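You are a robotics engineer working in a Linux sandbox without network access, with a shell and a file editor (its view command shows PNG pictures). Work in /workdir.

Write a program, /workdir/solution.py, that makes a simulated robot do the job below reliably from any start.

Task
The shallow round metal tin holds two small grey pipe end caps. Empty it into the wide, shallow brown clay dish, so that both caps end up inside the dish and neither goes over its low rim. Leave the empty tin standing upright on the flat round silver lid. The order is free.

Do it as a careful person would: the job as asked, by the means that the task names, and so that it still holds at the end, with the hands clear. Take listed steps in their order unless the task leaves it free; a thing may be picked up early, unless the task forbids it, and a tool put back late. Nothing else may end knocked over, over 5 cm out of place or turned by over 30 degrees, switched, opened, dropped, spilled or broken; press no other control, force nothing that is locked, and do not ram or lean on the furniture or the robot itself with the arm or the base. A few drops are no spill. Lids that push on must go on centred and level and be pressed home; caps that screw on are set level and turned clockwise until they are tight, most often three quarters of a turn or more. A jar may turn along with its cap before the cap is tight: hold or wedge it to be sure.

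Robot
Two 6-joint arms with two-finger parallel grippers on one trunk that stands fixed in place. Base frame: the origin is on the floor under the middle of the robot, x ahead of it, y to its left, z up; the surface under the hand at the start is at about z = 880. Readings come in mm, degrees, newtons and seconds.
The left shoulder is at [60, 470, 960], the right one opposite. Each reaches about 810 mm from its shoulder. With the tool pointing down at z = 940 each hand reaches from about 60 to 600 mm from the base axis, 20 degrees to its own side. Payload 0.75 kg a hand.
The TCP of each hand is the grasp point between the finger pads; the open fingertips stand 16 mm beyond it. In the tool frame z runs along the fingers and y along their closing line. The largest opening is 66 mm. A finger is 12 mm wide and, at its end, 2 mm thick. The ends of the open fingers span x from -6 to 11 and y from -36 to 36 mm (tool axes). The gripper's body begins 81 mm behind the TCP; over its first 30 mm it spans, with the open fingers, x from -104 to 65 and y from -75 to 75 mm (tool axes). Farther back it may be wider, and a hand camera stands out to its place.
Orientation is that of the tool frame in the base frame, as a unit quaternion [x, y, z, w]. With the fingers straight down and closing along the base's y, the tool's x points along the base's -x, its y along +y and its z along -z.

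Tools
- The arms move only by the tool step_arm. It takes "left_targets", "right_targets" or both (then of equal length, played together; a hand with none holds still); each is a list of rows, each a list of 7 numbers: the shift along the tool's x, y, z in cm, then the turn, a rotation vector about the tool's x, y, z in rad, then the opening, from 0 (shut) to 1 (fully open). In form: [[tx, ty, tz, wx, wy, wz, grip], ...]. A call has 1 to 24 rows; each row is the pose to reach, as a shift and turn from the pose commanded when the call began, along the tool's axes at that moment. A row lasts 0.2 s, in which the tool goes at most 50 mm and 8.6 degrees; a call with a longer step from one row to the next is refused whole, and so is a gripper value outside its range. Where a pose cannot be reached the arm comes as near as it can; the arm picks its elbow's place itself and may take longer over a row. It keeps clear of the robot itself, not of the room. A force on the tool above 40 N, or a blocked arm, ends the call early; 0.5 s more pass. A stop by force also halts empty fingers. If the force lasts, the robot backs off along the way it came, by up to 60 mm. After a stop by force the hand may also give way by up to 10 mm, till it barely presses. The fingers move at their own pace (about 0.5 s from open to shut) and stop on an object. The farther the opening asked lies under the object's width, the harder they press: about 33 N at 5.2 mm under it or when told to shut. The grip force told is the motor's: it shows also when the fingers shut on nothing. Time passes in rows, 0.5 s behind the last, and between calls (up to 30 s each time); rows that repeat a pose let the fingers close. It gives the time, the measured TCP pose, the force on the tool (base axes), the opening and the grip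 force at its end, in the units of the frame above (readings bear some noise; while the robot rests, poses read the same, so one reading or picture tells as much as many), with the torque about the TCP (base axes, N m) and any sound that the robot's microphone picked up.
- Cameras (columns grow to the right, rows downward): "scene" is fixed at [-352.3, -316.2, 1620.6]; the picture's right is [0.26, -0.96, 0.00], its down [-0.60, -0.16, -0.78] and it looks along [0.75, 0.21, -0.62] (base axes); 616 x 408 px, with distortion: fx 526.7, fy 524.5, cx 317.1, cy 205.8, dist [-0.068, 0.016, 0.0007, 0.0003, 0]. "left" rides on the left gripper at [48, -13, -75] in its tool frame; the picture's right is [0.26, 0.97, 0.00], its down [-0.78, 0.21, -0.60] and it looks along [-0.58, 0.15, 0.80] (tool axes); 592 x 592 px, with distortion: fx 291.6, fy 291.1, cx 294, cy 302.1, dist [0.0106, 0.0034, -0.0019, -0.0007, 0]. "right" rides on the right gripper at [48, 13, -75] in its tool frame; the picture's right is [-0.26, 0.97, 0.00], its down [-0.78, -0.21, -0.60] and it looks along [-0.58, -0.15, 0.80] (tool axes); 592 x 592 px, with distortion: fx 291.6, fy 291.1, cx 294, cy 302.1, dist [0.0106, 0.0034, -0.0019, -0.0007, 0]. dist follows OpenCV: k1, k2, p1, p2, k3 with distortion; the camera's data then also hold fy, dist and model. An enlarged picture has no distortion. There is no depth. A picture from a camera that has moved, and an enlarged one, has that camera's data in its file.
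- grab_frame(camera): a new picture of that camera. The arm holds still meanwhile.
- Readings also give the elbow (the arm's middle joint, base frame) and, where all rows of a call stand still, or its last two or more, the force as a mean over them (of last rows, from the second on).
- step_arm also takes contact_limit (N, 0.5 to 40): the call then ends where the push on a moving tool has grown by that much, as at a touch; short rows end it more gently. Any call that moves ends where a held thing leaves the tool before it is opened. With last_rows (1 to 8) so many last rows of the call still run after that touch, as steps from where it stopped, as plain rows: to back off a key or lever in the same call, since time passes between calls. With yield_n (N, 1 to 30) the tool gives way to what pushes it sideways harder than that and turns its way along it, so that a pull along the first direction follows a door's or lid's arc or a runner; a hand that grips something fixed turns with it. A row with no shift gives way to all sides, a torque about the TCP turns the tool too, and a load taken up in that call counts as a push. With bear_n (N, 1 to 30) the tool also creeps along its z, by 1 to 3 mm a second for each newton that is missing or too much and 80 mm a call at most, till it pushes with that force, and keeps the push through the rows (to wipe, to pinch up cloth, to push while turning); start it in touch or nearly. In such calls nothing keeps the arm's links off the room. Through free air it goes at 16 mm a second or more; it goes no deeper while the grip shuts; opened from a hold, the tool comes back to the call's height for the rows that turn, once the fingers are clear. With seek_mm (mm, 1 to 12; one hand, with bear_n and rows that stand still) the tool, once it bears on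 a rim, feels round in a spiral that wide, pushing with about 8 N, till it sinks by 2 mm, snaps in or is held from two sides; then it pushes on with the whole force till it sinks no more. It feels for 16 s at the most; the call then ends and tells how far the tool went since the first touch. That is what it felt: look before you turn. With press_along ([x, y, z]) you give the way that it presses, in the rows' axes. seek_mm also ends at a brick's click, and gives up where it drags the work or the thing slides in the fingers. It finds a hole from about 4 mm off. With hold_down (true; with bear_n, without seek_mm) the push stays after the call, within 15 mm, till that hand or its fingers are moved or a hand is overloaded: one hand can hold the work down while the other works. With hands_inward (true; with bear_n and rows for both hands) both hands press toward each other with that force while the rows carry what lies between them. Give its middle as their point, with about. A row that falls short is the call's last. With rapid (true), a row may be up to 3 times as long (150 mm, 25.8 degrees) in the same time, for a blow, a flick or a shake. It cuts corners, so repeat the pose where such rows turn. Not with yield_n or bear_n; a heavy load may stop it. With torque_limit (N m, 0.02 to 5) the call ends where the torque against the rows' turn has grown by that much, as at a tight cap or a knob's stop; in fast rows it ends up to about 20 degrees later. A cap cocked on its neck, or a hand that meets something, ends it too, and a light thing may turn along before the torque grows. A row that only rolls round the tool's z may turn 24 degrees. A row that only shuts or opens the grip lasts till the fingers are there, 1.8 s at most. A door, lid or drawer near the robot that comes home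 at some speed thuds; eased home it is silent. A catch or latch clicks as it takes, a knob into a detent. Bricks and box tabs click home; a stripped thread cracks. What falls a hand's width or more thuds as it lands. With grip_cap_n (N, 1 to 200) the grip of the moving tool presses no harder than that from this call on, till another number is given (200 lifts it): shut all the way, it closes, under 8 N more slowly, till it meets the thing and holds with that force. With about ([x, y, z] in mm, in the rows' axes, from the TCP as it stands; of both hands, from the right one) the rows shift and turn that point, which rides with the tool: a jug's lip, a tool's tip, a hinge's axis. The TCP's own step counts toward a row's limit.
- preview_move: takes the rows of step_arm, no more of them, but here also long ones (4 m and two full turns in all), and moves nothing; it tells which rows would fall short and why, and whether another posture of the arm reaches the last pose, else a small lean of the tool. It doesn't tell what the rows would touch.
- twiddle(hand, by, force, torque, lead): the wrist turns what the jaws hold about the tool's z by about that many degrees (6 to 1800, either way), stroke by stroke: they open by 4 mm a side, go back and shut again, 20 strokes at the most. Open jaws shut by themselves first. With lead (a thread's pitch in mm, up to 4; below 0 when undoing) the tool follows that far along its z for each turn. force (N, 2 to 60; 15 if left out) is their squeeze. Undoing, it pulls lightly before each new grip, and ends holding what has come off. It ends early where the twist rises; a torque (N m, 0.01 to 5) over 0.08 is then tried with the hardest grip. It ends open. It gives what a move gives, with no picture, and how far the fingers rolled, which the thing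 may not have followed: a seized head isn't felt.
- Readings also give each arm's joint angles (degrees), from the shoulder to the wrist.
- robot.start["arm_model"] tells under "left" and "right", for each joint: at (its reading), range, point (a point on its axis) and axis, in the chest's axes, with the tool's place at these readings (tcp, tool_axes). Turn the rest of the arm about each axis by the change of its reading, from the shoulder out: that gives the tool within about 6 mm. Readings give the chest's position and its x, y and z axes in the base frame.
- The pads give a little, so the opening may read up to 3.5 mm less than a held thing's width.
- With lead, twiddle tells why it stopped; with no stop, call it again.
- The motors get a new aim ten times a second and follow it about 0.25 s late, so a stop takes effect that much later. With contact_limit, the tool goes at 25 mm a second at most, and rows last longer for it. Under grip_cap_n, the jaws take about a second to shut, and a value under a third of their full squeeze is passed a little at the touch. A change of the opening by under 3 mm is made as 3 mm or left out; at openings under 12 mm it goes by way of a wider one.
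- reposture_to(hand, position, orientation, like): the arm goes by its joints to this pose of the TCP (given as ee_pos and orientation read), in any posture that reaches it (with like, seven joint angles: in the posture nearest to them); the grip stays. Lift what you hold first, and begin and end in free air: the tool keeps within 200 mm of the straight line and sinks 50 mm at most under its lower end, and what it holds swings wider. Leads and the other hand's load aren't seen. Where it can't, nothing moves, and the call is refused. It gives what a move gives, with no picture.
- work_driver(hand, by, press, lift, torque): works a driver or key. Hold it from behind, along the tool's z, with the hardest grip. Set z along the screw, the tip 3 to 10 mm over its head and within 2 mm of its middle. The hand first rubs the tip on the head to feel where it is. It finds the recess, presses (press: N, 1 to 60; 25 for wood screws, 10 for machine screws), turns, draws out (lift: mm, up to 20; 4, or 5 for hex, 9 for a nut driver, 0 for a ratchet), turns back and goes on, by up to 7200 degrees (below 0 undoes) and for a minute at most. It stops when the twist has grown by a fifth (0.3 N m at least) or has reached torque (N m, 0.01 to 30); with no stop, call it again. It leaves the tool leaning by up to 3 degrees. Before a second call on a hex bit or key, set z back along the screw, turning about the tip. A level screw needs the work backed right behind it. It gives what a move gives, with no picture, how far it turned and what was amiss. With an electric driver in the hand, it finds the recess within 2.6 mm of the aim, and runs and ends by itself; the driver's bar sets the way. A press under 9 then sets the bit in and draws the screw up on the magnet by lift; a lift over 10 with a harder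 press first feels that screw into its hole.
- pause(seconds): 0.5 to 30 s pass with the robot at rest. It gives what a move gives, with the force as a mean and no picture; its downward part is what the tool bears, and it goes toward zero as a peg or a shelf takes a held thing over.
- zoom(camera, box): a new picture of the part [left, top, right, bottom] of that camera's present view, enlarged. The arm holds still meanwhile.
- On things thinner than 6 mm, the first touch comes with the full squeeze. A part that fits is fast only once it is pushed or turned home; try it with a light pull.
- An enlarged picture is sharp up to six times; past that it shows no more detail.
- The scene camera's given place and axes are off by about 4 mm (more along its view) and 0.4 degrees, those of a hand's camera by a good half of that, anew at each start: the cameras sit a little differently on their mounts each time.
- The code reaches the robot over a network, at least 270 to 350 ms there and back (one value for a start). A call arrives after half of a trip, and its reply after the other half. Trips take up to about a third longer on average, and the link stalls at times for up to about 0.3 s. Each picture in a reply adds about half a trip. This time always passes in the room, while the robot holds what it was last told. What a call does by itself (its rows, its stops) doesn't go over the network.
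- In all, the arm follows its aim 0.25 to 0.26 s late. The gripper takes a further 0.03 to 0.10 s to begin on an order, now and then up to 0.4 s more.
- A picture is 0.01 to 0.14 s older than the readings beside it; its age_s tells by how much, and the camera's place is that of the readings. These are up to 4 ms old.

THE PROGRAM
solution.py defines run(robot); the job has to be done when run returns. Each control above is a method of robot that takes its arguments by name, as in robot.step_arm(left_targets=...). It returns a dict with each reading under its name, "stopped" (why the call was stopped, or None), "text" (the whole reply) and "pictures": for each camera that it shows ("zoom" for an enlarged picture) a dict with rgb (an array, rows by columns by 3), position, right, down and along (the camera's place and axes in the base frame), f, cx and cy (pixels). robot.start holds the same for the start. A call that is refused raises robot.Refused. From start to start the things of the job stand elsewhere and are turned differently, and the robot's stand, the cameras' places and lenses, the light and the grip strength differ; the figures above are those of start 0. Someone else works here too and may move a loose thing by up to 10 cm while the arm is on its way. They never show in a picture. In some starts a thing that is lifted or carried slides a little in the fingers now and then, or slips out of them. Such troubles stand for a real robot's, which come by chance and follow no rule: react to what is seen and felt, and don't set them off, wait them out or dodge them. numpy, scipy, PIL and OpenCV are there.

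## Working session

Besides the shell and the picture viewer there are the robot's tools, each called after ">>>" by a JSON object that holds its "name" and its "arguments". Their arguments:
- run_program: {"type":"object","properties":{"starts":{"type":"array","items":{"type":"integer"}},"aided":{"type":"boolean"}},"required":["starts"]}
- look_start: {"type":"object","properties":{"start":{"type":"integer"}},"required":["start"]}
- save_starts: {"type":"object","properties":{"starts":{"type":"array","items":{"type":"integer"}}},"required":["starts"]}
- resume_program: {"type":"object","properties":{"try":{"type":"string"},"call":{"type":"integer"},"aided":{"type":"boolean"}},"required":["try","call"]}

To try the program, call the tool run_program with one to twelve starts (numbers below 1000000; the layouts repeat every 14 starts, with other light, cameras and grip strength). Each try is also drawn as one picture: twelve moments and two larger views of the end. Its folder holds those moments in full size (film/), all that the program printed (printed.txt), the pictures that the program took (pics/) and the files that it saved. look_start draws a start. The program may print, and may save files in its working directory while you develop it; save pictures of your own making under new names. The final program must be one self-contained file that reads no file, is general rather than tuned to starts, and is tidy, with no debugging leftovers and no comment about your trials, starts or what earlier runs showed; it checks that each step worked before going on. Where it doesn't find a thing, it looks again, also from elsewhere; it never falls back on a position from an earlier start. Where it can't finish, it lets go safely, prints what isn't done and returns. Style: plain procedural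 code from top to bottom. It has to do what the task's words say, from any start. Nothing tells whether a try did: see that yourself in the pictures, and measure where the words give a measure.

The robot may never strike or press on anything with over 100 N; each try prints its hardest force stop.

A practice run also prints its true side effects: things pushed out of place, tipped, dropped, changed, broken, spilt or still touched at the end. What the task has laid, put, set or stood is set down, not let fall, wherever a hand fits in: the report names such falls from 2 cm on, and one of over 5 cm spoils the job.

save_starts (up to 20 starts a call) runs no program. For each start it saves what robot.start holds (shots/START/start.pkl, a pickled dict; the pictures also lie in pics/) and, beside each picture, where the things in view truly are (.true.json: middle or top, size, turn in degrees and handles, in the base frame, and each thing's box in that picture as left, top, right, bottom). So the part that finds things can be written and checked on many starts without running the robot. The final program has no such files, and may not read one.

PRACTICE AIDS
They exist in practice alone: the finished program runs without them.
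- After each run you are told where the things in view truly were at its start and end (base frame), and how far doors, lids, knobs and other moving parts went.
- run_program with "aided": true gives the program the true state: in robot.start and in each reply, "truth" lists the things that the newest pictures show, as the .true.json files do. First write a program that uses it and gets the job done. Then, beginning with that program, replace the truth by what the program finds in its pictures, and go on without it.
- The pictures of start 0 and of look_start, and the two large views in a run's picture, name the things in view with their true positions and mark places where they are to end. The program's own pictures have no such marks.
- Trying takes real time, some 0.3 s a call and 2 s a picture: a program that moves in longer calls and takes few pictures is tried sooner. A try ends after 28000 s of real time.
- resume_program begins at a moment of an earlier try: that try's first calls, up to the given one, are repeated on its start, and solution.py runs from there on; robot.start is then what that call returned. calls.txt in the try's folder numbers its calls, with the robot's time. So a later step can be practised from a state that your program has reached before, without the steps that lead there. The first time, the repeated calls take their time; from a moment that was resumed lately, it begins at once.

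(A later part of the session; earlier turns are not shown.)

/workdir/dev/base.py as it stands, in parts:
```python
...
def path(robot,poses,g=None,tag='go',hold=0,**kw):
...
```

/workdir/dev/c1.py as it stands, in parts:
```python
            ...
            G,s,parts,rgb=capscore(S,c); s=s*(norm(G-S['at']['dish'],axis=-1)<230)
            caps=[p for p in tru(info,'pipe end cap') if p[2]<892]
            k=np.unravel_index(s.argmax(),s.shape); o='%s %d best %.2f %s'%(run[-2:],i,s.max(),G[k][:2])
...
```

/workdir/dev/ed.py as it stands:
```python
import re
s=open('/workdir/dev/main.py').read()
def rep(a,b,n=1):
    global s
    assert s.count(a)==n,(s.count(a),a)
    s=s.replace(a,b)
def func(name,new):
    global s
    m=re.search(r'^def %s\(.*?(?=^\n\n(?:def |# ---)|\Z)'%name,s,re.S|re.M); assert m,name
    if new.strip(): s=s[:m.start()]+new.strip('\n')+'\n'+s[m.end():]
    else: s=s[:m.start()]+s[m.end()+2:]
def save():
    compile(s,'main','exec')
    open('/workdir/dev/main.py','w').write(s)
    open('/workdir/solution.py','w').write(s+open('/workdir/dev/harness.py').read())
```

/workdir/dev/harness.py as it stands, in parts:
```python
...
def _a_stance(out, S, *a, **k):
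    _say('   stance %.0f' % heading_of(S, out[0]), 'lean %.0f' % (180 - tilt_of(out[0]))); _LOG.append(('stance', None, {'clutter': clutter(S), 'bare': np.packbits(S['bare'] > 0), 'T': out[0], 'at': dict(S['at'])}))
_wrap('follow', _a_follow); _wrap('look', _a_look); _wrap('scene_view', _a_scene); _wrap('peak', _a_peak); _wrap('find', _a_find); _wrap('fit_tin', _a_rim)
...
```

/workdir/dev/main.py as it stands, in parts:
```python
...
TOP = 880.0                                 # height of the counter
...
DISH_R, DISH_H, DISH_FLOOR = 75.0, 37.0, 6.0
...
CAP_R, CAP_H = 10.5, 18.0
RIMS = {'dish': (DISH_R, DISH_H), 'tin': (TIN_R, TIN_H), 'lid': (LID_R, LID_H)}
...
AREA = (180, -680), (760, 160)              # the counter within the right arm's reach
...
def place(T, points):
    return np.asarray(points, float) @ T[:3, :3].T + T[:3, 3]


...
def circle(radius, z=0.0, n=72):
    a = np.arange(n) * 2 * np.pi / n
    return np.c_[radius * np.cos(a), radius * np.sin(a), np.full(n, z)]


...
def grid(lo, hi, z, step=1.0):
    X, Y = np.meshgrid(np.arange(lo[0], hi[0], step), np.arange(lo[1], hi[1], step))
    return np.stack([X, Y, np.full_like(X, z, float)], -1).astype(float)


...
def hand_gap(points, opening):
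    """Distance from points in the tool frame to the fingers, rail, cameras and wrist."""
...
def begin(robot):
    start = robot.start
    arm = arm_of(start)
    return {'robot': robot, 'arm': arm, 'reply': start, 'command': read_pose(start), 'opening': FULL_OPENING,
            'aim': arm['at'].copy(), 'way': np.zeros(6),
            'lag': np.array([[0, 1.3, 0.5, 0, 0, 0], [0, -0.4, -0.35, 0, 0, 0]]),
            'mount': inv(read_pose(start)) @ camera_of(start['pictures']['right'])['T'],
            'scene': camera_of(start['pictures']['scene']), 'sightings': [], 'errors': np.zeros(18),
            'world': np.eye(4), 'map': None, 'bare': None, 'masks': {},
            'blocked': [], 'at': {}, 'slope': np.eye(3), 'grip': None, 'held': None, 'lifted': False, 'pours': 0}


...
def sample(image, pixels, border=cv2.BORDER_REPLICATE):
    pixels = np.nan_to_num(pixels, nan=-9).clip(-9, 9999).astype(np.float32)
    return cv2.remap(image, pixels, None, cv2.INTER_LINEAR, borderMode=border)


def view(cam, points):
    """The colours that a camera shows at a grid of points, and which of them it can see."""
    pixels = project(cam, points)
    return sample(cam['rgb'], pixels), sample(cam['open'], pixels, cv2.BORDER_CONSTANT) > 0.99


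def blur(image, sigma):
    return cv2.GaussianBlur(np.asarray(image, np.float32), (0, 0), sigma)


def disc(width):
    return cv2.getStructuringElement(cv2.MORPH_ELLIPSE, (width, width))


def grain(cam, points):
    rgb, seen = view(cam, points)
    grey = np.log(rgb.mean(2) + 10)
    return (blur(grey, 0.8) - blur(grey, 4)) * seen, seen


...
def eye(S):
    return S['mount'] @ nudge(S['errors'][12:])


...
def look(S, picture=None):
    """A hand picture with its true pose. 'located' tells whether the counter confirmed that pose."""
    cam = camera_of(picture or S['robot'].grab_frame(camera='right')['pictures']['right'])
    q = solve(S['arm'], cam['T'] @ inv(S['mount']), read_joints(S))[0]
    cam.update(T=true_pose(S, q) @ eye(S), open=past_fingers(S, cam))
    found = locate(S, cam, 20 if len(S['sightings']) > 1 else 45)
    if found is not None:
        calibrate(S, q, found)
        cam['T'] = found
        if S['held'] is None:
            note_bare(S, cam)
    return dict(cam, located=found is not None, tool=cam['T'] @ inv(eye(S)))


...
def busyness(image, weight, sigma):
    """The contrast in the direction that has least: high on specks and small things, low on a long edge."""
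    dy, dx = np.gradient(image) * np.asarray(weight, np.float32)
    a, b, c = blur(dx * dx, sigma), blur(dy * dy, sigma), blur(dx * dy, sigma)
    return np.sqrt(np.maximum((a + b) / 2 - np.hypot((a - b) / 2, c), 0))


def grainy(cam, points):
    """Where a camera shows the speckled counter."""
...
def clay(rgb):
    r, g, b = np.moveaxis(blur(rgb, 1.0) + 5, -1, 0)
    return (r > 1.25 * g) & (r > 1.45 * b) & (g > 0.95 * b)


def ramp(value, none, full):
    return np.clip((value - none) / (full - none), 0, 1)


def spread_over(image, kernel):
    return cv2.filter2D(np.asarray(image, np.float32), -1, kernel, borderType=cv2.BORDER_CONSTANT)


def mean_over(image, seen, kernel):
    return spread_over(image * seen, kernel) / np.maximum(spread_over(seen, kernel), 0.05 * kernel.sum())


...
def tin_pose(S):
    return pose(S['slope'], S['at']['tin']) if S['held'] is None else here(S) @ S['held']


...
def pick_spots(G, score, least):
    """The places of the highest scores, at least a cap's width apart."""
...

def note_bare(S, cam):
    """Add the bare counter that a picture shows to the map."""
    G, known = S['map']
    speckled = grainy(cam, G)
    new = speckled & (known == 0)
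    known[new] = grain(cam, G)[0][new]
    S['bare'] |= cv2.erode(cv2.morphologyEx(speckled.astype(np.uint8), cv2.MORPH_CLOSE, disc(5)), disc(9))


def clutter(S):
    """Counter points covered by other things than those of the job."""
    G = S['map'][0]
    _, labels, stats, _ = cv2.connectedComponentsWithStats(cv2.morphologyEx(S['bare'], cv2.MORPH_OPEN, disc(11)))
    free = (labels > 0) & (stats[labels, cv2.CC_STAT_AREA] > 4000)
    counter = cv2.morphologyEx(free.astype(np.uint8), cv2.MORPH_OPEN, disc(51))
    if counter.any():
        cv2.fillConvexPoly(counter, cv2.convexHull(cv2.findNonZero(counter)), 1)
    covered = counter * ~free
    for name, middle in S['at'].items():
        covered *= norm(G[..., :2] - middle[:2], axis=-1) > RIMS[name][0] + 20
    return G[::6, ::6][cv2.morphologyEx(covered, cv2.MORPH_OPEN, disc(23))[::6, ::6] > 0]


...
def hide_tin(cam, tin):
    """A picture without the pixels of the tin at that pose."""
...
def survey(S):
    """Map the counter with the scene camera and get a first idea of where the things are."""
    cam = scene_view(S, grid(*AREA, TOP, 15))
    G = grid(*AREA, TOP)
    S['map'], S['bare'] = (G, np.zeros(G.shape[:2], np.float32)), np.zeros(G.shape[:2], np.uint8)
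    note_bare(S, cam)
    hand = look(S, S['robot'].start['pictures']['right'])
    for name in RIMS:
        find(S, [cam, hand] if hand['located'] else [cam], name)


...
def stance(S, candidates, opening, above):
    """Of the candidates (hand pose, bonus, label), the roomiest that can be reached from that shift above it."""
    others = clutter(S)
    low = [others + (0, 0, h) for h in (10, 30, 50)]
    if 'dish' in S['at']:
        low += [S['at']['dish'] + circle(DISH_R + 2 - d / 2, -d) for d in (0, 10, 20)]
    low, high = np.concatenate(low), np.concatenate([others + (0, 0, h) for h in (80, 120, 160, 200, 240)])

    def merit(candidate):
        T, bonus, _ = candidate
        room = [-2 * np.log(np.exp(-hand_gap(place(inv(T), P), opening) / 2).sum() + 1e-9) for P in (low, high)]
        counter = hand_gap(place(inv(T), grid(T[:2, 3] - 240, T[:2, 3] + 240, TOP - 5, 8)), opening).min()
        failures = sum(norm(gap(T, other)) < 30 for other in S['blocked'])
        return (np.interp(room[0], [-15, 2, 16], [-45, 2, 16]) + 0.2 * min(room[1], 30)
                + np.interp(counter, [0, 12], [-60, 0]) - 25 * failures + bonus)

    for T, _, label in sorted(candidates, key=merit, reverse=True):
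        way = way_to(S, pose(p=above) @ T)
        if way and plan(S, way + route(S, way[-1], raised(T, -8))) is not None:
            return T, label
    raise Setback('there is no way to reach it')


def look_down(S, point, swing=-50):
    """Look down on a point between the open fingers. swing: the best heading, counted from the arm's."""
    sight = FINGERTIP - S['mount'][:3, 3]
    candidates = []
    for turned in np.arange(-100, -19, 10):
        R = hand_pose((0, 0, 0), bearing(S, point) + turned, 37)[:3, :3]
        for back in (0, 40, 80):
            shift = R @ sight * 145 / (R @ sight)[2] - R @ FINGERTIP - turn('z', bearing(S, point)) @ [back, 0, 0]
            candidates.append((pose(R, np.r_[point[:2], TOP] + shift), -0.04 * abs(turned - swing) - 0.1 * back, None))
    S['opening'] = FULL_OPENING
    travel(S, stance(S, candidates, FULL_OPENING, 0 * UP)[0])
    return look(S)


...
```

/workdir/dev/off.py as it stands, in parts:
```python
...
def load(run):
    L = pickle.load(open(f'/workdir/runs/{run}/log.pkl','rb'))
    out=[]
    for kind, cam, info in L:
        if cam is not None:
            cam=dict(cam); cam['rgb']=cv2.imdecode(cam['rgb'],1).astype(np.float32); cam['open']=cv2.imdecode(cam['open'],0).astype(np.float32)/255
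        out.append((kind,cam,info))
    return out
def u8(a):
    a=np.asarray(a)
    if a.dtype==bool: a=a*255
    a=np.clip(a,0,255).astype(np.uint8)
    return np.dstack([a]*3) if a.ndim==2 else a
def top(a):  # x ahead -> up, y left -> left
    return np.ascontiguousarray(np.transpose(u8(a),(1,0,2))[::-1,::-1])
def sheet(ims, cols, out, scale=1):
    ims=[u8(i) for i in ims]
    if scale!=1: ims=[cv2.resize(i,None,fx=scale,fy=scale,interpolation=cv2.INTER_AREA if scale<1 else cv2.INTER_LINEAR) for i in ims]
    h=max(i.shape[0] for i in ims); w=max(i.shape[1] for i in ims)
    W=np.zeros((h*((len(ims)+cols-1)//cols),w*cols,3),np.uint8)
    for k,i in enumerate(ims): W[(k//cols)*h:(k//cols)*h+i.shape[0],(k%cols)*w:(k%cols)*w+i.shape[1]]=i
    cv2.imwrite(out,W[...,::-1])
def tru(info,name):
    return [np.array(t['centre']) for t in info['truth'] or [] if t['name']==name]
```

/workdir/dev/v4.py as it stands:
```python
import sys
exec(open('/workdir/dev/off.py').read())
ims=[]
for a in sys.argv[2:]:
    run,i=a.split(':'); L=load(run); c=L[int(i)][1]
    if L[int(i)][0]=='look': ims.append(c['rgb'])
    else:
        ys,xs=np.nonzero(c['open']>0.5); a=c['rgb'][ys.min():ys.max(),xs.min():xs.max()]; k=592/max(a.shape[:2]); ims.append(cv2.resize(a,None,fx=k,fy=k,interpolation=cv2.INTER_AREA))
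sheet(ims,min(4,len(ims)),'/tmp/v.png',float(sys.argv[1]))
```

```bash
cd /workdir && cat > dev/h1.py <<'E'
import sys
exec(open('/workdir/dev/off.py').read())
def note(S, cam):
    G, known = S['map']
    speckled = grainy(cam, G)
    S['bare'] |= cv2.erode(cv2.morphologyEx(speckled.astype(np.uint8), cv2.MORPH_CLOSE, disc(5)), disc(9))
    lens = cam['T'][:3, 3] - G[0, 0]
    clear = cv2.erode(speckled.astype(np.float32), disc(9))
    for height in np.arange(20, min(300, 0.8 * lens[2]), 20):
        behind = lens + (G - G[0, 0] - lens) * lens[2] / (lens[2] - height)
        through = sample(clear, behind[..., :2], cv2.BORDER_CONSTANT) > 0.5
        S['tops'][through] = np.minimum(S['tops'][through], height)
ims=[]
for run in sys.argv[1:]:
    L = load(run); G = grid(*AREA, TOP)
    S = {'map': (G, None), 'bare': np.zeros(G.shape[:2], np.uint8), 'tops': np.full(G.shape[:2], 300.0)}
    k=0
    for kind, c, info in L:
        if kind=='stance':
            S['at']=info['at']; break
        if kind=='scene' and k==0 or kind=='look' and c['located']: note(S, c); k+=1
    cl = clutter(S); im = cv2.applyColorMap((S['tops']/300*255).astype(np.uint8), cv2.COLORMAP_JET)[..., ::-1].copy()
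    m = np.zeros(G.shape[:2], np.uint8)
    for p in cl: m[int(p[1]-AREA[0][1]), int(p[0]-AREA[0][0])] = 1
    m = cv2.dilate(m, np.ones((6,6)))>0
    im[~m] = view(L[0][1], G)[0][~m]*0.7
    for name, p in S['at'].items(): cv2.circle(im, (int(p[0]-AREA[0][0]), int(p[1]-AREA[0][1])), int(RIMS[name][0]), (255,255,255), 2)
    ims.append(top(im.transpose(1,0,2)))
sheet(ims, 3, '/tmp/v.png', 0.6)
E
python3 dev/h1.py 020_start47 018_start58 018_start59 018_start62 018_start63 018_start65
```

```text
(no output)
```

View /tmp/v.png

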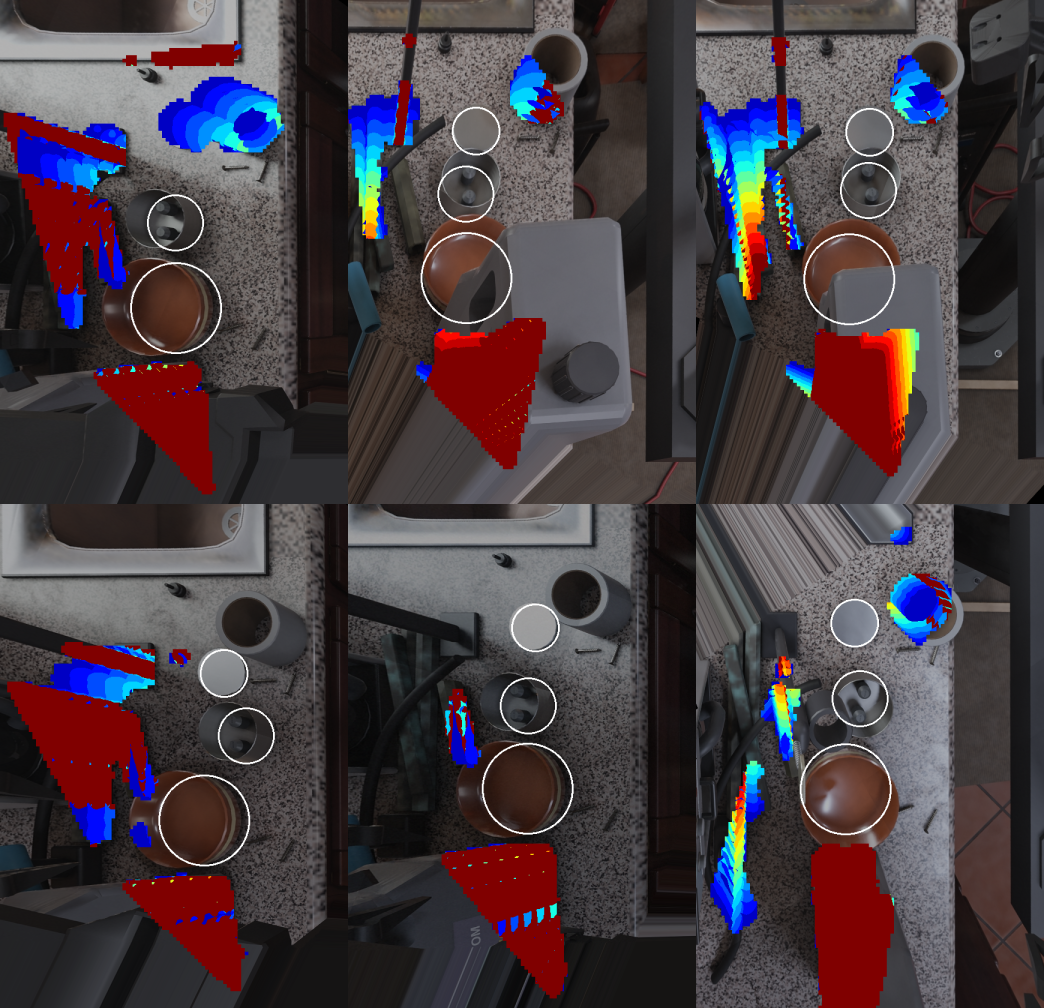

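```bash
cd /workdir && cp dev/main.py dev/main_020.py && cat > /tmp/e.py <<'E'
exec(open('/workdir/dev/ed.py').read())
func('note_bare', '''
def note_bare(S, cam):
    """Add the bare counter that a picture shows to the map. Nothing tall stands where the camera sees over it."""
    G, known = S['map']
    speckled = grainy(cam, G)
    new = speckled & (known == 0)
    known[new] = grain(cam, G)[0][new]
    bare = cv2.erode(cv2.morphologyEx(speckled.astype(np.uint8), cv2.MORPH_CLOSE, disc(5)), disc(9))
    S['bare'] |= bare
    x, y, z = cam['T'][:3, 3] - G[0, 0]
    for height in range(0, int(min(z, 130)), 20):
        S['low'] |= cv2.warpAffine(bare, cv2.getRotationMatrix2D((x, y), 0, 1 - height / z), bare.shape[::-1])
''')
rep('''    """Counter points covered by other things than those of the job."""''', '''    """Counter points covered by other things than those of the job, and those covered by large, tall ones."""''')
rep('''    return G[::6, ::6][cv2.morphologyEx(covered, cv2.MORPH_OPEN, disc(23))[::6, ::6] > 0]''',
'''    return [G[::6, ::6][cv2.morphologyEx(mask, cv2.MORPH_OPEN, disc(width))[::6, ::6] > 0]
            for mask, width in ((covered, 23), (covered * (S['low'] == 0), 45))]''')
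rep('''    S['map'], S['bare'] = (G, np.zeros(G.shape[:2], np.float32)), np.zeros(G.shape[:2], np.uint8)
''', '''    S['map'] = G, np.zeros(G.shape[:2], np.float32)
    S['bare'], S['low'] = np.zeros((2, *G.shape[:2]), np.uint8)
''')
rep("'world': np.eye(4), 'map': None, 'bare': None, 'masks': {},", "'world': np.eye(4), 'map': None, 'bare': None, 'low': None, 'masks': {},")
rep('''    others = clutter(S)
    low = [others + (0, 0, h) for h in (10, 30, 50)]
    if 'dish' in S['at']:
        low += [S['at']['dish'] + circle(DISH_R + 2 - d / 2, -d) for d in (0, 10, 20)]
    low, high = np.concatenate(low), np.concatenate([others + (0, 0, h) for h in (80, 120, 160, 200, 240)])
''', '''    others, tall = clutter(S)
    low = [others + (0, 0, h) for h in (10, 30, 50)]
    if 'dish' in S['at']:
        low += [S['at']['dish'] + circle(DISH_R + 2 - d / 2, -d) for d in (0, 10, 20)]
    high = [[points + (0, 0, h) for h in range(80, 241, 40)] for points in (others, tall)]
    obstacles = [np.concatenate(layers) for layers in (low, *high)]
''')
rep('''.sum() + 1e-9) for P in (low, high)]''', '''.sum() + 1e-9) for P in obstacles]''')
rep('''        return (np.interp(room[0], [-15, 2, 16], [-45, 2, 16]) + 0.2 * min(room[1], 30)
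''', '''        return (np.interp(room[0], [-15, 2, 16], [-45, 2, 16]) + 0.2 * min(room[1], 30) + min(room[2], 30)
''')
rep("for back in (0, 40, 80):", "for back in (0, 40, 80, 140):")
save()
E
python3 /tmp/e.py && sed -i "s/'clutter': clutter(S)/'clutter': clutter(S)[0], 'tall': clutter(S)[1]/" dev/harness.py
cat > dev/h1.py <<'E'
import sys
exec(open('/workdir/dev/off.py').read())
ims=[]
for run in sys.argv[1:]:
    L = load(run); G = grid(*AREA, TOP)
    S = {'map': (G, np.zeros(G.shape[:2], np.float32))}; S['bare'], S['low'] = np.zeros((2, *G.shape[:2]), np.uint8)
    k=0; gaps=[]; first=None
    for kind, c, info in L:
        if kind=='stance':
            S['at']=info['at']; cl, tall = clutter(S)
            if first is None: first = cl, tall
            P=np.concatenate([tall + (0,0,h) for h in range(80,241,40)])
            gaps.append(round(float(-2*np.log(np.exp(-hand_gap(place(inv(info['T']), P), 40)/2).sum()+1e-9))))
        elif kind=='scene' and k==0 or kind=='look' and c['located'] and info['held'] is None: note_bare(S, c); k+=1
    print(run, len(first[1]), gaps)
    im = view(L[0][1], G)[0].astype(np.uint8).copy()
    for pts, col in zip(first, ((0,0,255),(255,0,0))):
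        for p in pts: cv2.circle(im, (int(p[0]-AREA[0][0]), int(p[1]-AREA[0][1])), 2, col, -1)
    ims.append(top(im.transpose(1,0,2)))
sheet(ims, 6, '/tmp/v.png', 0.35)
E
python3 dev/h1.py 020_start47 018_start58 018_start59 018_start62 018_start63 018_start65 020_start46 020_start48 020_start49 020_start50 019_start51 019_start52 016_start57 016_start60 016_start61 016_start64 015_start55 015_start38
```

```text
020_start47 539 [41, 41, 41, 41, 41, 41, 41, 41, 41, 41, 41, 41, 41, 41, 41, 41]
018_start58 839 [41, 41, 41, 41, 41, 25]
018_start59 812 [41, 41, 41, 41, 41, 22]
018_start62 1101 [41, 41, 41, 41, 41, 35]
018_start63 504 [41, 41, 41, 41, 41, 41]
018_start65 861 [41, 41, 41, 41, 41, 41, 41]
020_start46 780 [41, 41, 41, 41, 41, 41, 41, 41, 41]
020_start48 504 [41, 41, 23, 41, 39, 41, 38, 41, 41, 41, 41, 41, 41, 41, 41, 41]
020_start49 0 [41, 41, 41, 41, 41, 41, 41, 41, 41, 41, 41, 41]
020_start50 538 [41, 41, 41, 16, 41, 41, 31, 41, 41, 41, 41, 41, 41, 41, 41, 41, 41, 41, 41, 41, 41, 41, 41]
019_start51 580 [41, 41, 41, 41, 41, 41, 41, 41, 41, 41, 41, 41, 41, 41, 41, 41, 41, 41]
019_start52 1185 [41, 41, 41, 41, 41, 41, 41, 41]
016_start57 1022 [41, 41, 41, 41, 41, 41]
016_start60 1088 [41, 41, 41, 41, 41, 41]
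016_start61 731 [41, 41, 41, 41, 41, 41]
016_start64 1246 [41, 41, 41, 41, 41, 41]
015_start55 595 [41, 41, 41, 41, 41, 41]
015_start38 870 [41, 41, 41, 41, 41, 39]
```

View /tmp/v.png

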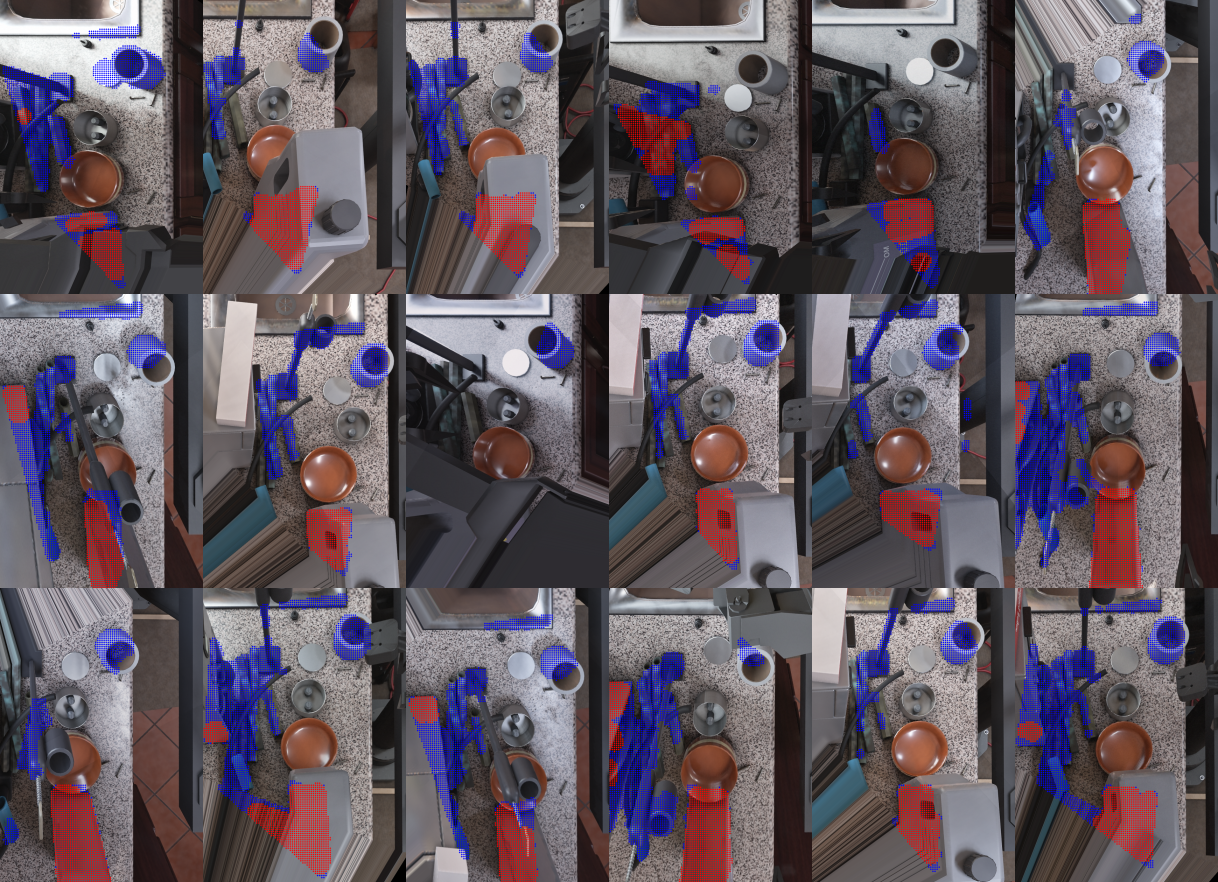

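```bash
cd /workdir && cat > /tmp/e.py <<'E'
exec(open('/workdir/dev/ed.py').read())
rep("+ min(room[2], 30)\n", "+ 2 * min(room[2], 15)\n")
save()
E
python3 /tmp/e.py
grep -n "look #\|cap_on" runs/020_start49/trace.txt | tail -14 | sed "s/('cap', //g; s/('tin', /T/g; s/[(),']//g; s/\.0//g" | cut -c1-120; grep -n "look #\|cap_on" runs/020_start50/trace.txt | tail -12| sed "s/('cap', //g; s/('tin', /T/g; s/[(),']//g; s/\.0//g" | cut -c1-120
python3 dev/v4.py 0.55 020_start49:29 020_start49:31 020_start49:33 020_start49:35 020_start50:58 020_start50:62 020_start50:64 020_start50:66
```

```text
82:  look #21 True [[380 -224 889] 180 [161 -310 13] 180 T[450 -42 899] 0]
91:  look #24 True [[380 -224 889] 180 [161 -310 13] 180 T[450 -42 899] 0]
97:  look #26 True [[380 -224 889] 180 [161 -310 13] 180 T[450 -42 899] 0]
104:  look #29 True [[380 -224 889] 180 [161 -310 13] 180 T[450 -42 899] 0]
105:   cap_on_counter None
108:  look #31 True [[380 -224 889] 180 [161 -310 13] 180 T[450 -42 899] 0]
109:   cap_on_counter None
112:  look #33 True [[380 -224 889] 180 [161 -310 13] 180 T[450 -42 899] 0]
113:   cap_on_counter None
116:  look #35 True [[380 -224 889] 180 [161 -310 13] 180 T[450 -42 899] 0]
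117:   cap_on_counter None
120:  look #37 True [[380 -224 889] 180 [161 -310 13] 180 T[450 -42 899] 0]
121:   cap_on_counter None
123:  look #38 True [[380 -224 889] 180 [161 -310 13] 180 T[450 -42 899] 0]
190:  look #55 True [[450 -78 889] 180 [411 -323 895] 90 T[441 -3 899] 0]
197:  look #58 True [[450 -78 889] 180 [411 -323 895] 90 T[441 -3 899] 0]
198:   cap_on_counter None
201:  look #60 True [[450 -78 889] 180 [411 -323 895] 90 T[441 -3 899] 0]
202:   cap_on_counter None
205:  look #62 True [[450 -78 889] 180 [411 -323 895] 90 T[441 -3 899] 0]
206:   cap_on_counter None
209:  look #64 True [[450 -78 889] 180 [411 -323 895] 90 T[441 -3 899] 0]
210:   cap_on_counter None
213:  look #66 True [[450 -78 889] 180 [411 -323 895] 90 T[441 -3 899] 0]
214:   cap_on_counter None
216:  look #67 True [[450 -78 889] 180 [411 -323 895] 90 T[441 -3 899] 0]
```

View /tmp/v.png

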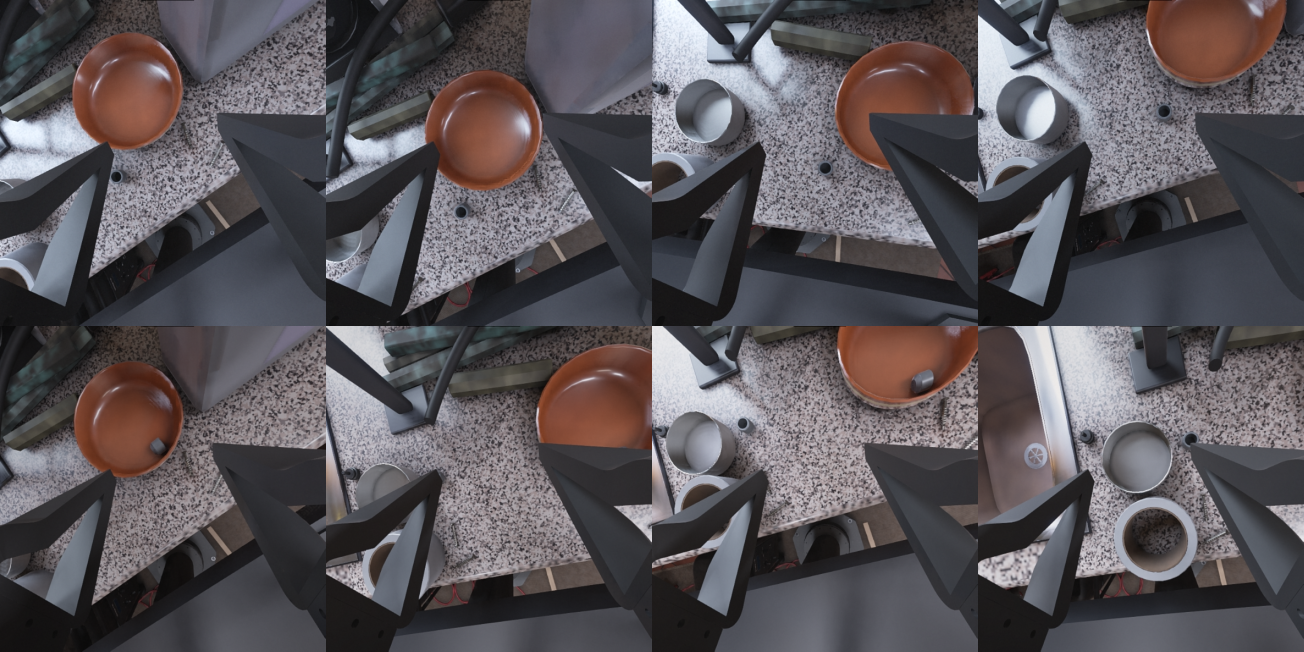

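```bash
cd /workdir && cat > dev/c3.py <<'E'
import sys
exec(open('/workdir/dev/off.py').read())
def changed(S, hand):
    G, known = S['map']
    texture, seen = grain(hide_tin(hand, tin_pose(S)), G)
    seen = seen & (S['bare'] > 0)
    w = seen.astype(np.float32)
    match = blur(texture * known * w, SG) / np.sqrt(blur(texture ** 2 * w, SG) * blur(known ** 2 * w, SG) + 1e-9)
    return match, seen
SG = float(sys.argv[1]); ims = []
for a in sys.argv[2:]:
    run, ids = a.split(':'); ids = [int(i) for i in ids.split(',')]
    L = load(run); G = grid(*AREA, TOP)
    S = {'map': (G, np.zeros(G.shape[:2], np.float32)), 'slope': np.eye(3), 'held': None}; S['bare'], S['low'] = np.zeros((2, *G.shape[:2]), np.uint8)
    k = 0
    for i, (kind, c, info) in enumerate(L[:max(ids) + 1]):
        if kind == 'scene' and k == 0 or kind == 'look' and c['located'] and info['held'] is None: note_bare(S, c); k += 1
        if i in ids:
            S['at'] = info['at']; m, seen = changed(S, c)
            im = u8(np.where(seen, np.clip(m, 0, 1) * 255, 0)); im[~seen] = (0, 0, 120)
            for p in tru(info, 'pipe end cap'): cv2.circle(im, (int(p[0] - AREA[0][0]), int(p[1] - AREA[0][1])), 30, (255, 0, 0), 2)
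            ims.append(top(im.transpose(1, 0, 2))[60:560, 100:500])
sheet(ims, 4, '/tmp/v.png', 0.7)
E
python3 dev/c3.py 4 020_start49:29,31,33,35 020_start50:58,62,64,66
```

```text
(no output)
```

View /tmp/v.png

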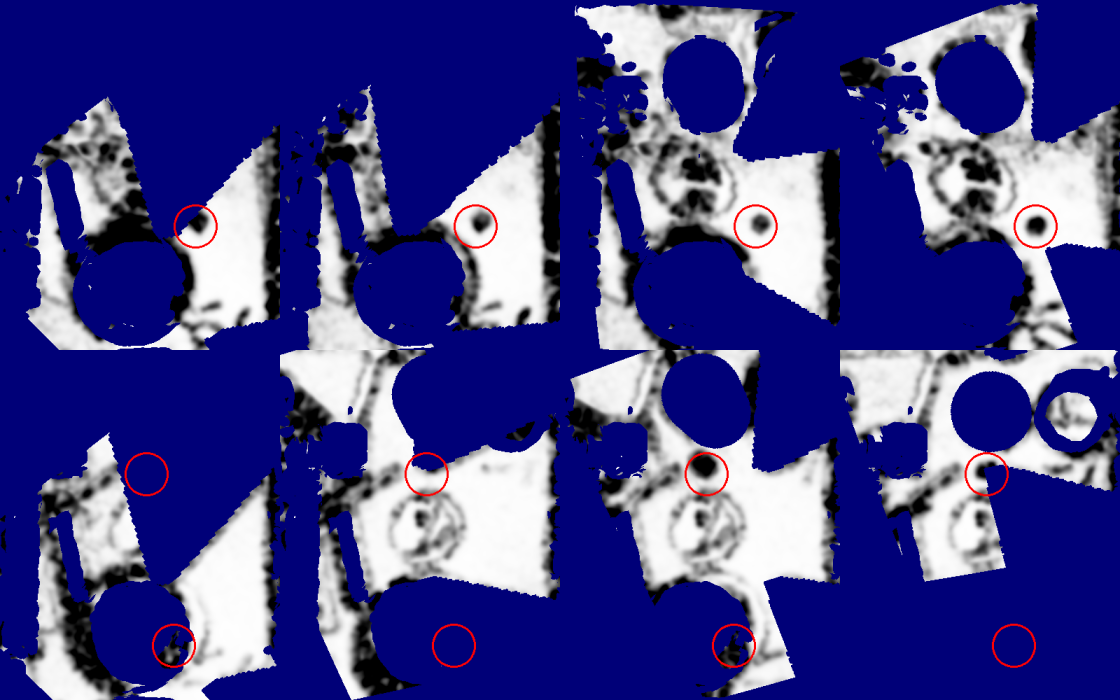

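```bash
cd /workdir && cat > dev/c3.py <<'E'
import sys
from multiprocessing import Pool
exec(open('/workdir/dev/off.py').read())
cv2.setNumThreads(1)
def feats(S, hand):
    G, known = S['map']
    hand = hide_tin(hand, tin_pose(S))
    rgb, seen = view(hand, G)
    texture, grey, counter = grain(hand, G)[0], np.log(rgb.mean(2) + 10), grainy(hand, G)
    seen &= ~clay(rgb)
    spot, around = disc(17) / disc(17).sum(), disc(61) - np.pad(disc(41), 10)
    match = spread_over(texture * known, spot) / np.sqrt(spread_over(texture ** 2, spot) * spread_over(known ** 2, spot) + 1e-9)
    dark = mean_over(grey, counter, 1.0 * around) - spread_over(grey, spot)
    return dark, match, mean_over(counter, seen, 1.0 * around), spread_over(seen & (S['bare'] > 0), spot)
def one(run):
    L = load(run); G = grid(*AREA, TOP); out = []
    S = {'map': (G, np.zeros(G.shape[:2], np.float32)), 'slope': np.eye(3), 'held': None}; S['bare'], S['low'] = np.zeros((2, *G.shape[:2]), np.uint8)
    k = 0; lifted = False
    for i, (kind, c, info) in enumerate(L):
        if kind == 'scene' and k == 0 or kind == 'look' and c['located'] and info['held'] is None: note_bare(S, c); k += 1
        if kind == 'look' and info['held'] is not None: lifted = True
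        if lifted and kind == 'look' and c['located'] and info['held'] is None and 140 < c['tool'][2, 3] - 880 < 170:
            S['at'] = info['at']; dark, match, free, shown = feats(S, c)
            score = dark * ramp(match, 0.6, 0.3) * ramp(free, 0.6, 0.85) * (shown > 0.95)
            caps = [p for p in tru(info, 'pipe end cap') if 880 < p[2] < 892]
            for p in pick_spots(G, score, 0.12):
                a, b = int(p[1] - AREA[0][1]), int(p[0] - AREA[0][0]); lens = c['T'][:3, 3]
                p = p + (lens - p) * 9 / (lens[2] - TOP); d = min([norm(p[:2] - q[:2]) for q in caps] + [99])
                out.append((d < 22, run[2:].replace('start', ''), i, (p - info['at']['dish'])[:2].round().astype(int).tolist(), *[round(float(f[a, b]), 2) for f in (score, dark, match, free)], round(float(d))))
            out.append(None)
    return out
runs = [os.path.basename(d) for d in sorted(glob.glob('/workdir/runs/01[3689]_*') + glob.glob('/workdir/runs/02*'))]
R = sum(Pool(8).map(one, runs), [])
print(R.count(None), 'pictures'); R = [r for r in R if r]
print('POS', *[r[1:] for r in R if r[0]][:24], sep='\n')
N = sorted([r[1:] for r in R if not r[0]], key=lambda r: -r[3]); print('NEG', len(N), *N[:16], sep='\n')
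E
time python3 dev/c3.py
```

```text
Still running in the background as job /tmp/bash_jobs.1000/21c209782222 (pid 7013).
```

```bash
nproc; free -g | head -2; ps aux --sort=-%cpu | head -12 | cut -c1-150; cat /tmp/bash_jobs.1000/21c209782222/stdout /tmp/bash_jobs.1000/21c209782222/stderr | tail -5
```

```text
2
               total        used        free      shared  buff/cache   available
Mem:               3           2           1           0           0           1
USER       PID %CPU %MEM    VSZ   RSS TTY      STAT START   TIME COMMAND
root      7036  0.4  0.0      0     0 ?        I    14:07   0:02 [kdamond.0]
root         1  0.2  0.3  65748 13440 ?        S<Ll 02:04   2:01 /process_api --firecracker-init --addr 0.0.0.0:2024 --max-ws-buffer-size 32768 --bloc
root        52  0.1  0.0      0     0 ?        S    02:04   0:54 [kswapd0]
```

```bash
kill -- -$(cat /tmp/bash_jobs.1000/21c209782222/pid); sleep 1; cd /workdir && python3 - <<'E'
s=open('dev/c3.py').read()
s=s.replace("from multiprocessing import Pool\n","").replace("cv2.setNumThreads(1)\n","""def dec(cam):
    return dict(cam, rgb=cv2.imdecode(cam['rgb'],1).astype(np.float32), open=cv2.imdecode(cam['open'],0).astype(np.float32)/255)
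""").replace("L = load(run);","L = pickle.load(open(f'/workdir/runs/{run}/log.pkl','rb'));")
s=s.replace("info['held'] is None: note_bare(S, c); k += 1","info['held'] is None: c = dec(c); note_bare(S, c); k += 1")
s=s.replace("Pool(8).map(one, runs)","map(one, runs)")
open('dev/c3.py','w').write(s)
E
time python3 dev/c3.py
```

```text
159 pictures
POS
('9_46', 13, [70, 134], 0.52, 0.52, 0.15, 0.85, 15)
('9_46', 49, [65, 144], 0.22, 0.22, 0.17, 0.89, 10)
('9_46', 61, [66, 147], 0.2, 0.2, 0.11, 0.9, 10)
('9_46', 73, [66, 148], 0.19, 0.19, 0.18, 0.89, 11)
('9_46', 85, [66, 148], 0.18, 0.18, 0.13, 0.89, 10)
('9_46', 97, [66, 148], 0.2, 0.2, 0.15, 0.87, 10)
('9_49', 24, [-87, 1], 0.19, 0.19, 0.3, 1.0, 12)
('9_49', 26, [-70, 48], 0.36, 0.38, 0.32, 1.0, 12)
('9_49', 26, [-82, 6], 0.27, 0.27, 0.28, 1.0, 12)
('9_49', 29, [-85, 3], 0.2, 0.2, 0.27, 1.0, 13)
('9_49', 29, [-68, 55], 0.11, 0.14, 0.38, 1.0, 11)
('9_49', 36, [-86, 3], 0.2, 0.2, 0.28, 1.0, 13)
('9_49', 38, [-70, 49], 0.38, 0.38, 0.25, 1.0, 12)
('9_49', 38, [-82, 6], 0.26, 0.26, 0.27, 1.0, 12)
('9_49', 41, [-85, 3], 0.19, 0.19, 0.28, 1.0, 12)
('9_49', 41, [-69, 55], 0.13, 0.15, 0.34, 1.0, 11)
('9_49', 48, [-86, 3], 0.18, 0.2, 0.33, 1.0, 13)
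('9_49', 48, [-68, 57], 0.07, 0.13, 0.42, 1.0, 11)
('9_49', 50, [-69, 49], 0.39, 0.39, 0.25, 1.0, 12)
('9_49', 50, [-82, 7], 0.26, 0.26, 0.27, 1.0, 12)
('9_49', 53, [-86, 3], 0.2, 0.2, 0.3, 1.0, 13)
('9_49', 60, [-85, 3], 0.17, 0.19, 0.32, 1.0, 12)
('9_49', 62, [-70, 49], 0.38, 0.39, 0.31, 0.99, 12)
('9_49', 62, [-82, 7], 0.29, 0.29, 0.26, 1.0, 13)
NEG
1197
('9_47', 42, [-184, 212], 1.18, 1.26, -0.3, 0.84, 99)
('9_51', 56, [-181, 214], 1.17, 1.25, -0.08, 0.83, 99)
('9_47', 39, [88, 186], 1.04, 1.04, 0.08, 0.86, 99)
('3_47', 25, [90, 185], 1.02, 1.02, 0.24, 0.87, 99)
('9_51', 26, [-186, 188], 1.02, 1.02, -0.08, 0.89, 99)
('0_46', 34, [30, 365], 1.01, 1.01, 0.21, 0.98, 99)
('0_47', 20, [97, -3], 1.01, 1.01, -0.04, 0.89, 99)
('9_46', 61, [20, 357], 0.99, 0.99, 0.23, 0.92, 99)
('9_46', 85, [21, 357], 0.99, 0.99, 0.24, 0.88, 99)
('9_46', 49, [20, 353], 0.97, 0.97, 0.19, 0.95, 99)
('9_46', 73, [20, 357], 0.97, 0.97, 0.2, 0.88, 99)
('9_49', 93, [82, 188], 0.97, 0.97, -0.01, 0.9, 99)
('8_65', 25, [86, 188], 0.95, 0.95, -0.19, 0.9, 99)
('9_46', 97, [20, 358], 0.95, 0.95, 0.25, 0.85, 99)
('9_49', 45, [82, 189], 0.95, 0.95, -0.03, 0.9, 99)
('9_51', 56, [-182, 81], 0.95, 0.95, -0.1, 0.85, 99)
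real	3m20.086s
user	3m26.590s
sys	0m4.161s
```

```bash
cd /workdir && cat > dev/c4.py <<'E'
import sys
exec(open('/workdir/dev/off.py').read())
def dec(cam):
    return dict(cam, rgb=cv2.imdecode(cam['rgb'],1).astype(np.float32), open=cv2.imdecode(cam['open'],0).astype(np.float32)/255)
def blobs(S, hand, near, reach=200):
    G = grid(near[:2] - reach, near[:2] + reach, TOP + CAP_H / 2)
    rgb, seen = view(hide_tin(hand, tin_pose(S)), G)
    grey, counter, orange = np.log(rgb.mean(2) + 10), grainy(hand, G), clay(rgb)
    if not counter.any(): return []
    busy = busyness(blur(grey, 0.6) - blur(grey, 2.1), 1, 1.3)
    dark = blur(grey, 1.5) < np.median(grey[counter]) - 0.6
    plain = cv2.medianBlur(((busy < 0.5 * np.median(busy[counter])) | dark).astype(np.uint8), 5) & ~orange | ~seen
    _, labels, stats, _ = cv2.connectedComponentsWithStats(cv2.morphologyEx(plain, cv2.MORPH_OPEN, disc(9)))
    out = []
    for label in np.flatnonzero((stats[:, cv2.CC_STAT_AREA] > 90) & (stats[:, 2:4].max(1) < 36)):
        middle = G[labels == label].mean(0)
        around = seen & ~orange & (np.abs(norm(G - middle, axis=-1) - 21) < 5)
        if around.any() and norm(middle[:2] - S['at']['dish'][:2]) > DISH_R:
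            out.append((middle, int(stats[label, 4]), grey[labels == label].mean() - np.median(grey[around]), counter[around].mean()))
    return out
R = []; n = 0
for run in [os.path.basename(d) for d in sorted(glob.glob('/workdir/runs/01[3689]_*') + glob.glob('/workdir/runs/02*'))]:
    L = pickle.load(open(f'/workdir/runs/{run}/log.pkl','rb')); lifted = False
    for i, (kind, c, info) in enumerate(L):
        if kind == 'look' and info['held'] is not None: lifted = True
        if run[:3] == '019' and i > 50: break
        if lifted and kind == 'look' and c['located'] and info['held'] is None and 140 < c['tool'][2, 3] - 880 < 170:
            S = {'at': info['at'], 'slope': np.eye(3), 'held': None}; n += 1
            caps = [p for p in tru(info, 'pipe end cap') if 880 < p[2] < 892]
            for p, area, shade, ring in blobs(S, dec(c), (info['at']['dish'] + info['at']['tin']) / 2, 230):
                d = min([norm(p[:2] - q[:2]) for q in caps] + [99])
                R.append((d < 22, run[2:].replace('start', ''), i, (p - info['at']['dish'])[:2].round().astype(int).tolist(), area, round(float(shade), 2), round(float(ring), 2), round(float(d))))
print(n, 'pictures'); print('POS', *[r[1:] for r in R if r[0]], sep='\n')
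N = sorted([r[1:] for r in R if not r[0] and r[5] < 0 and r[6] > 0.85], key=lambda r: -r[3]); print('NEG', len(N), *N[:22], sep='\n')
E
time python3 dev/c4.py | tr -d "(),'"
```

```text
122 pictures
POS
9_49 24 [-67 55] 131 -0.17 1.0 10
9_49 26 [-81 -1] 189 -0.12 1.0 7
9_49 26 [-63 56] 192 -0.23 0.98 8
9_49 29 [-84 -3] 98 -0.12 1.0 9
9_49 29 [-66 57] 140 -0.19 1.0 10
9_49 36 [-83 -2] 129 -0.13 1.0 8
9_49 36 [-66 57] 130 -0.2 1.0 10
9_49 38 [-81 -1] 183 -0.1 1.0 7
9_49 38 [-63 57] 204 -0.2 0.99 8
9_49 41 [-84 -1] 116 -0.17 1.0 9
9_49 41 [-66 57] 134 -0.18 1.0 10
9_49 48 [-84 -1] 137 -0.16 1.0 9
9_49 48 [-66 57] 123 -0.21 1.0 10
9_49 50 [-81 -1] 182 -0.1 1.0 7
9_49 50 [-63 57] 191 -0.21 0.99 7
0_49 24 [-76 89] 192 -1.11 1.0 8
0_49 26 [-79 88] 133 -1.2 1.0 7
0_49 31 [-80 89] 148 -1.3 1.0 8
0_49 33 [-79 86] 198 -1.19 1.0 6
0_49 35 [-76 84] 193 -1.16 1.0 3
0_50 33 [-8 239] 175 -1.23 1.0 9
0_50 38 [-16 233] 208 -0.52 1.0 9
0_50 55 [-15 227] 186 -0.65 0.99 8
0_50 55 [-10 243] 190 -1.07 0.97 17
0_50 64 [-19 230] 116 -0.51 0.88 13
0_50 64 [-7 239] 132 -1.16 0.61 13
NEG
21
0_47 23 [47 184] 284 -1.19 1.0 99
3_50 21 [32 376] 215 -0.99 1.0 99
0_48 57 [115 -53] 214 -0.28 1.0 99
0_47 51 [213 25] 212 -0.66 1.0 99
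0_49 35 [-70 28] 187 -0.55 0.91 56
9_50 50 [31 377] 177 -0.89 1.0 99
0_50 50 [28 376] 171 -0.99 0.97 99
0_50 55 [79 -66] 166 -0.07 0.99 99
3_53 21 [32 369] 164 -0.96 0.99 99
9_50 25 [29 377] 160 -1.02 1.0 99
0_50 53 [110 -58] 142 -0.24 1.0 99
0_50 66 [26 376] 138 -1.05 1.0 99
0_50 36 [111 -57] 127 -0.26 1.0 99
8_62 19 [17 75] 121 -0.41 0.91 99
0_47 25 [43 186] 115 -1.39 0.87 99
0_47 20 [43 187] 114 -1.3 0.99 99
0_50 64 [-43 64] 113 -0.63 0.9 99
3_47 25 [33 376] 102 -1.3 0.97 99
0_50 62 [101 -21] 100 -0.08 1.0 99
8_59 22 [113 -56] 98 -0.34 1.0 99
0_50 60 [109 -57] 97 -0.32 1.0 99
real	0m17.434s
user	0m16.641s
sys	0m1.843s
```

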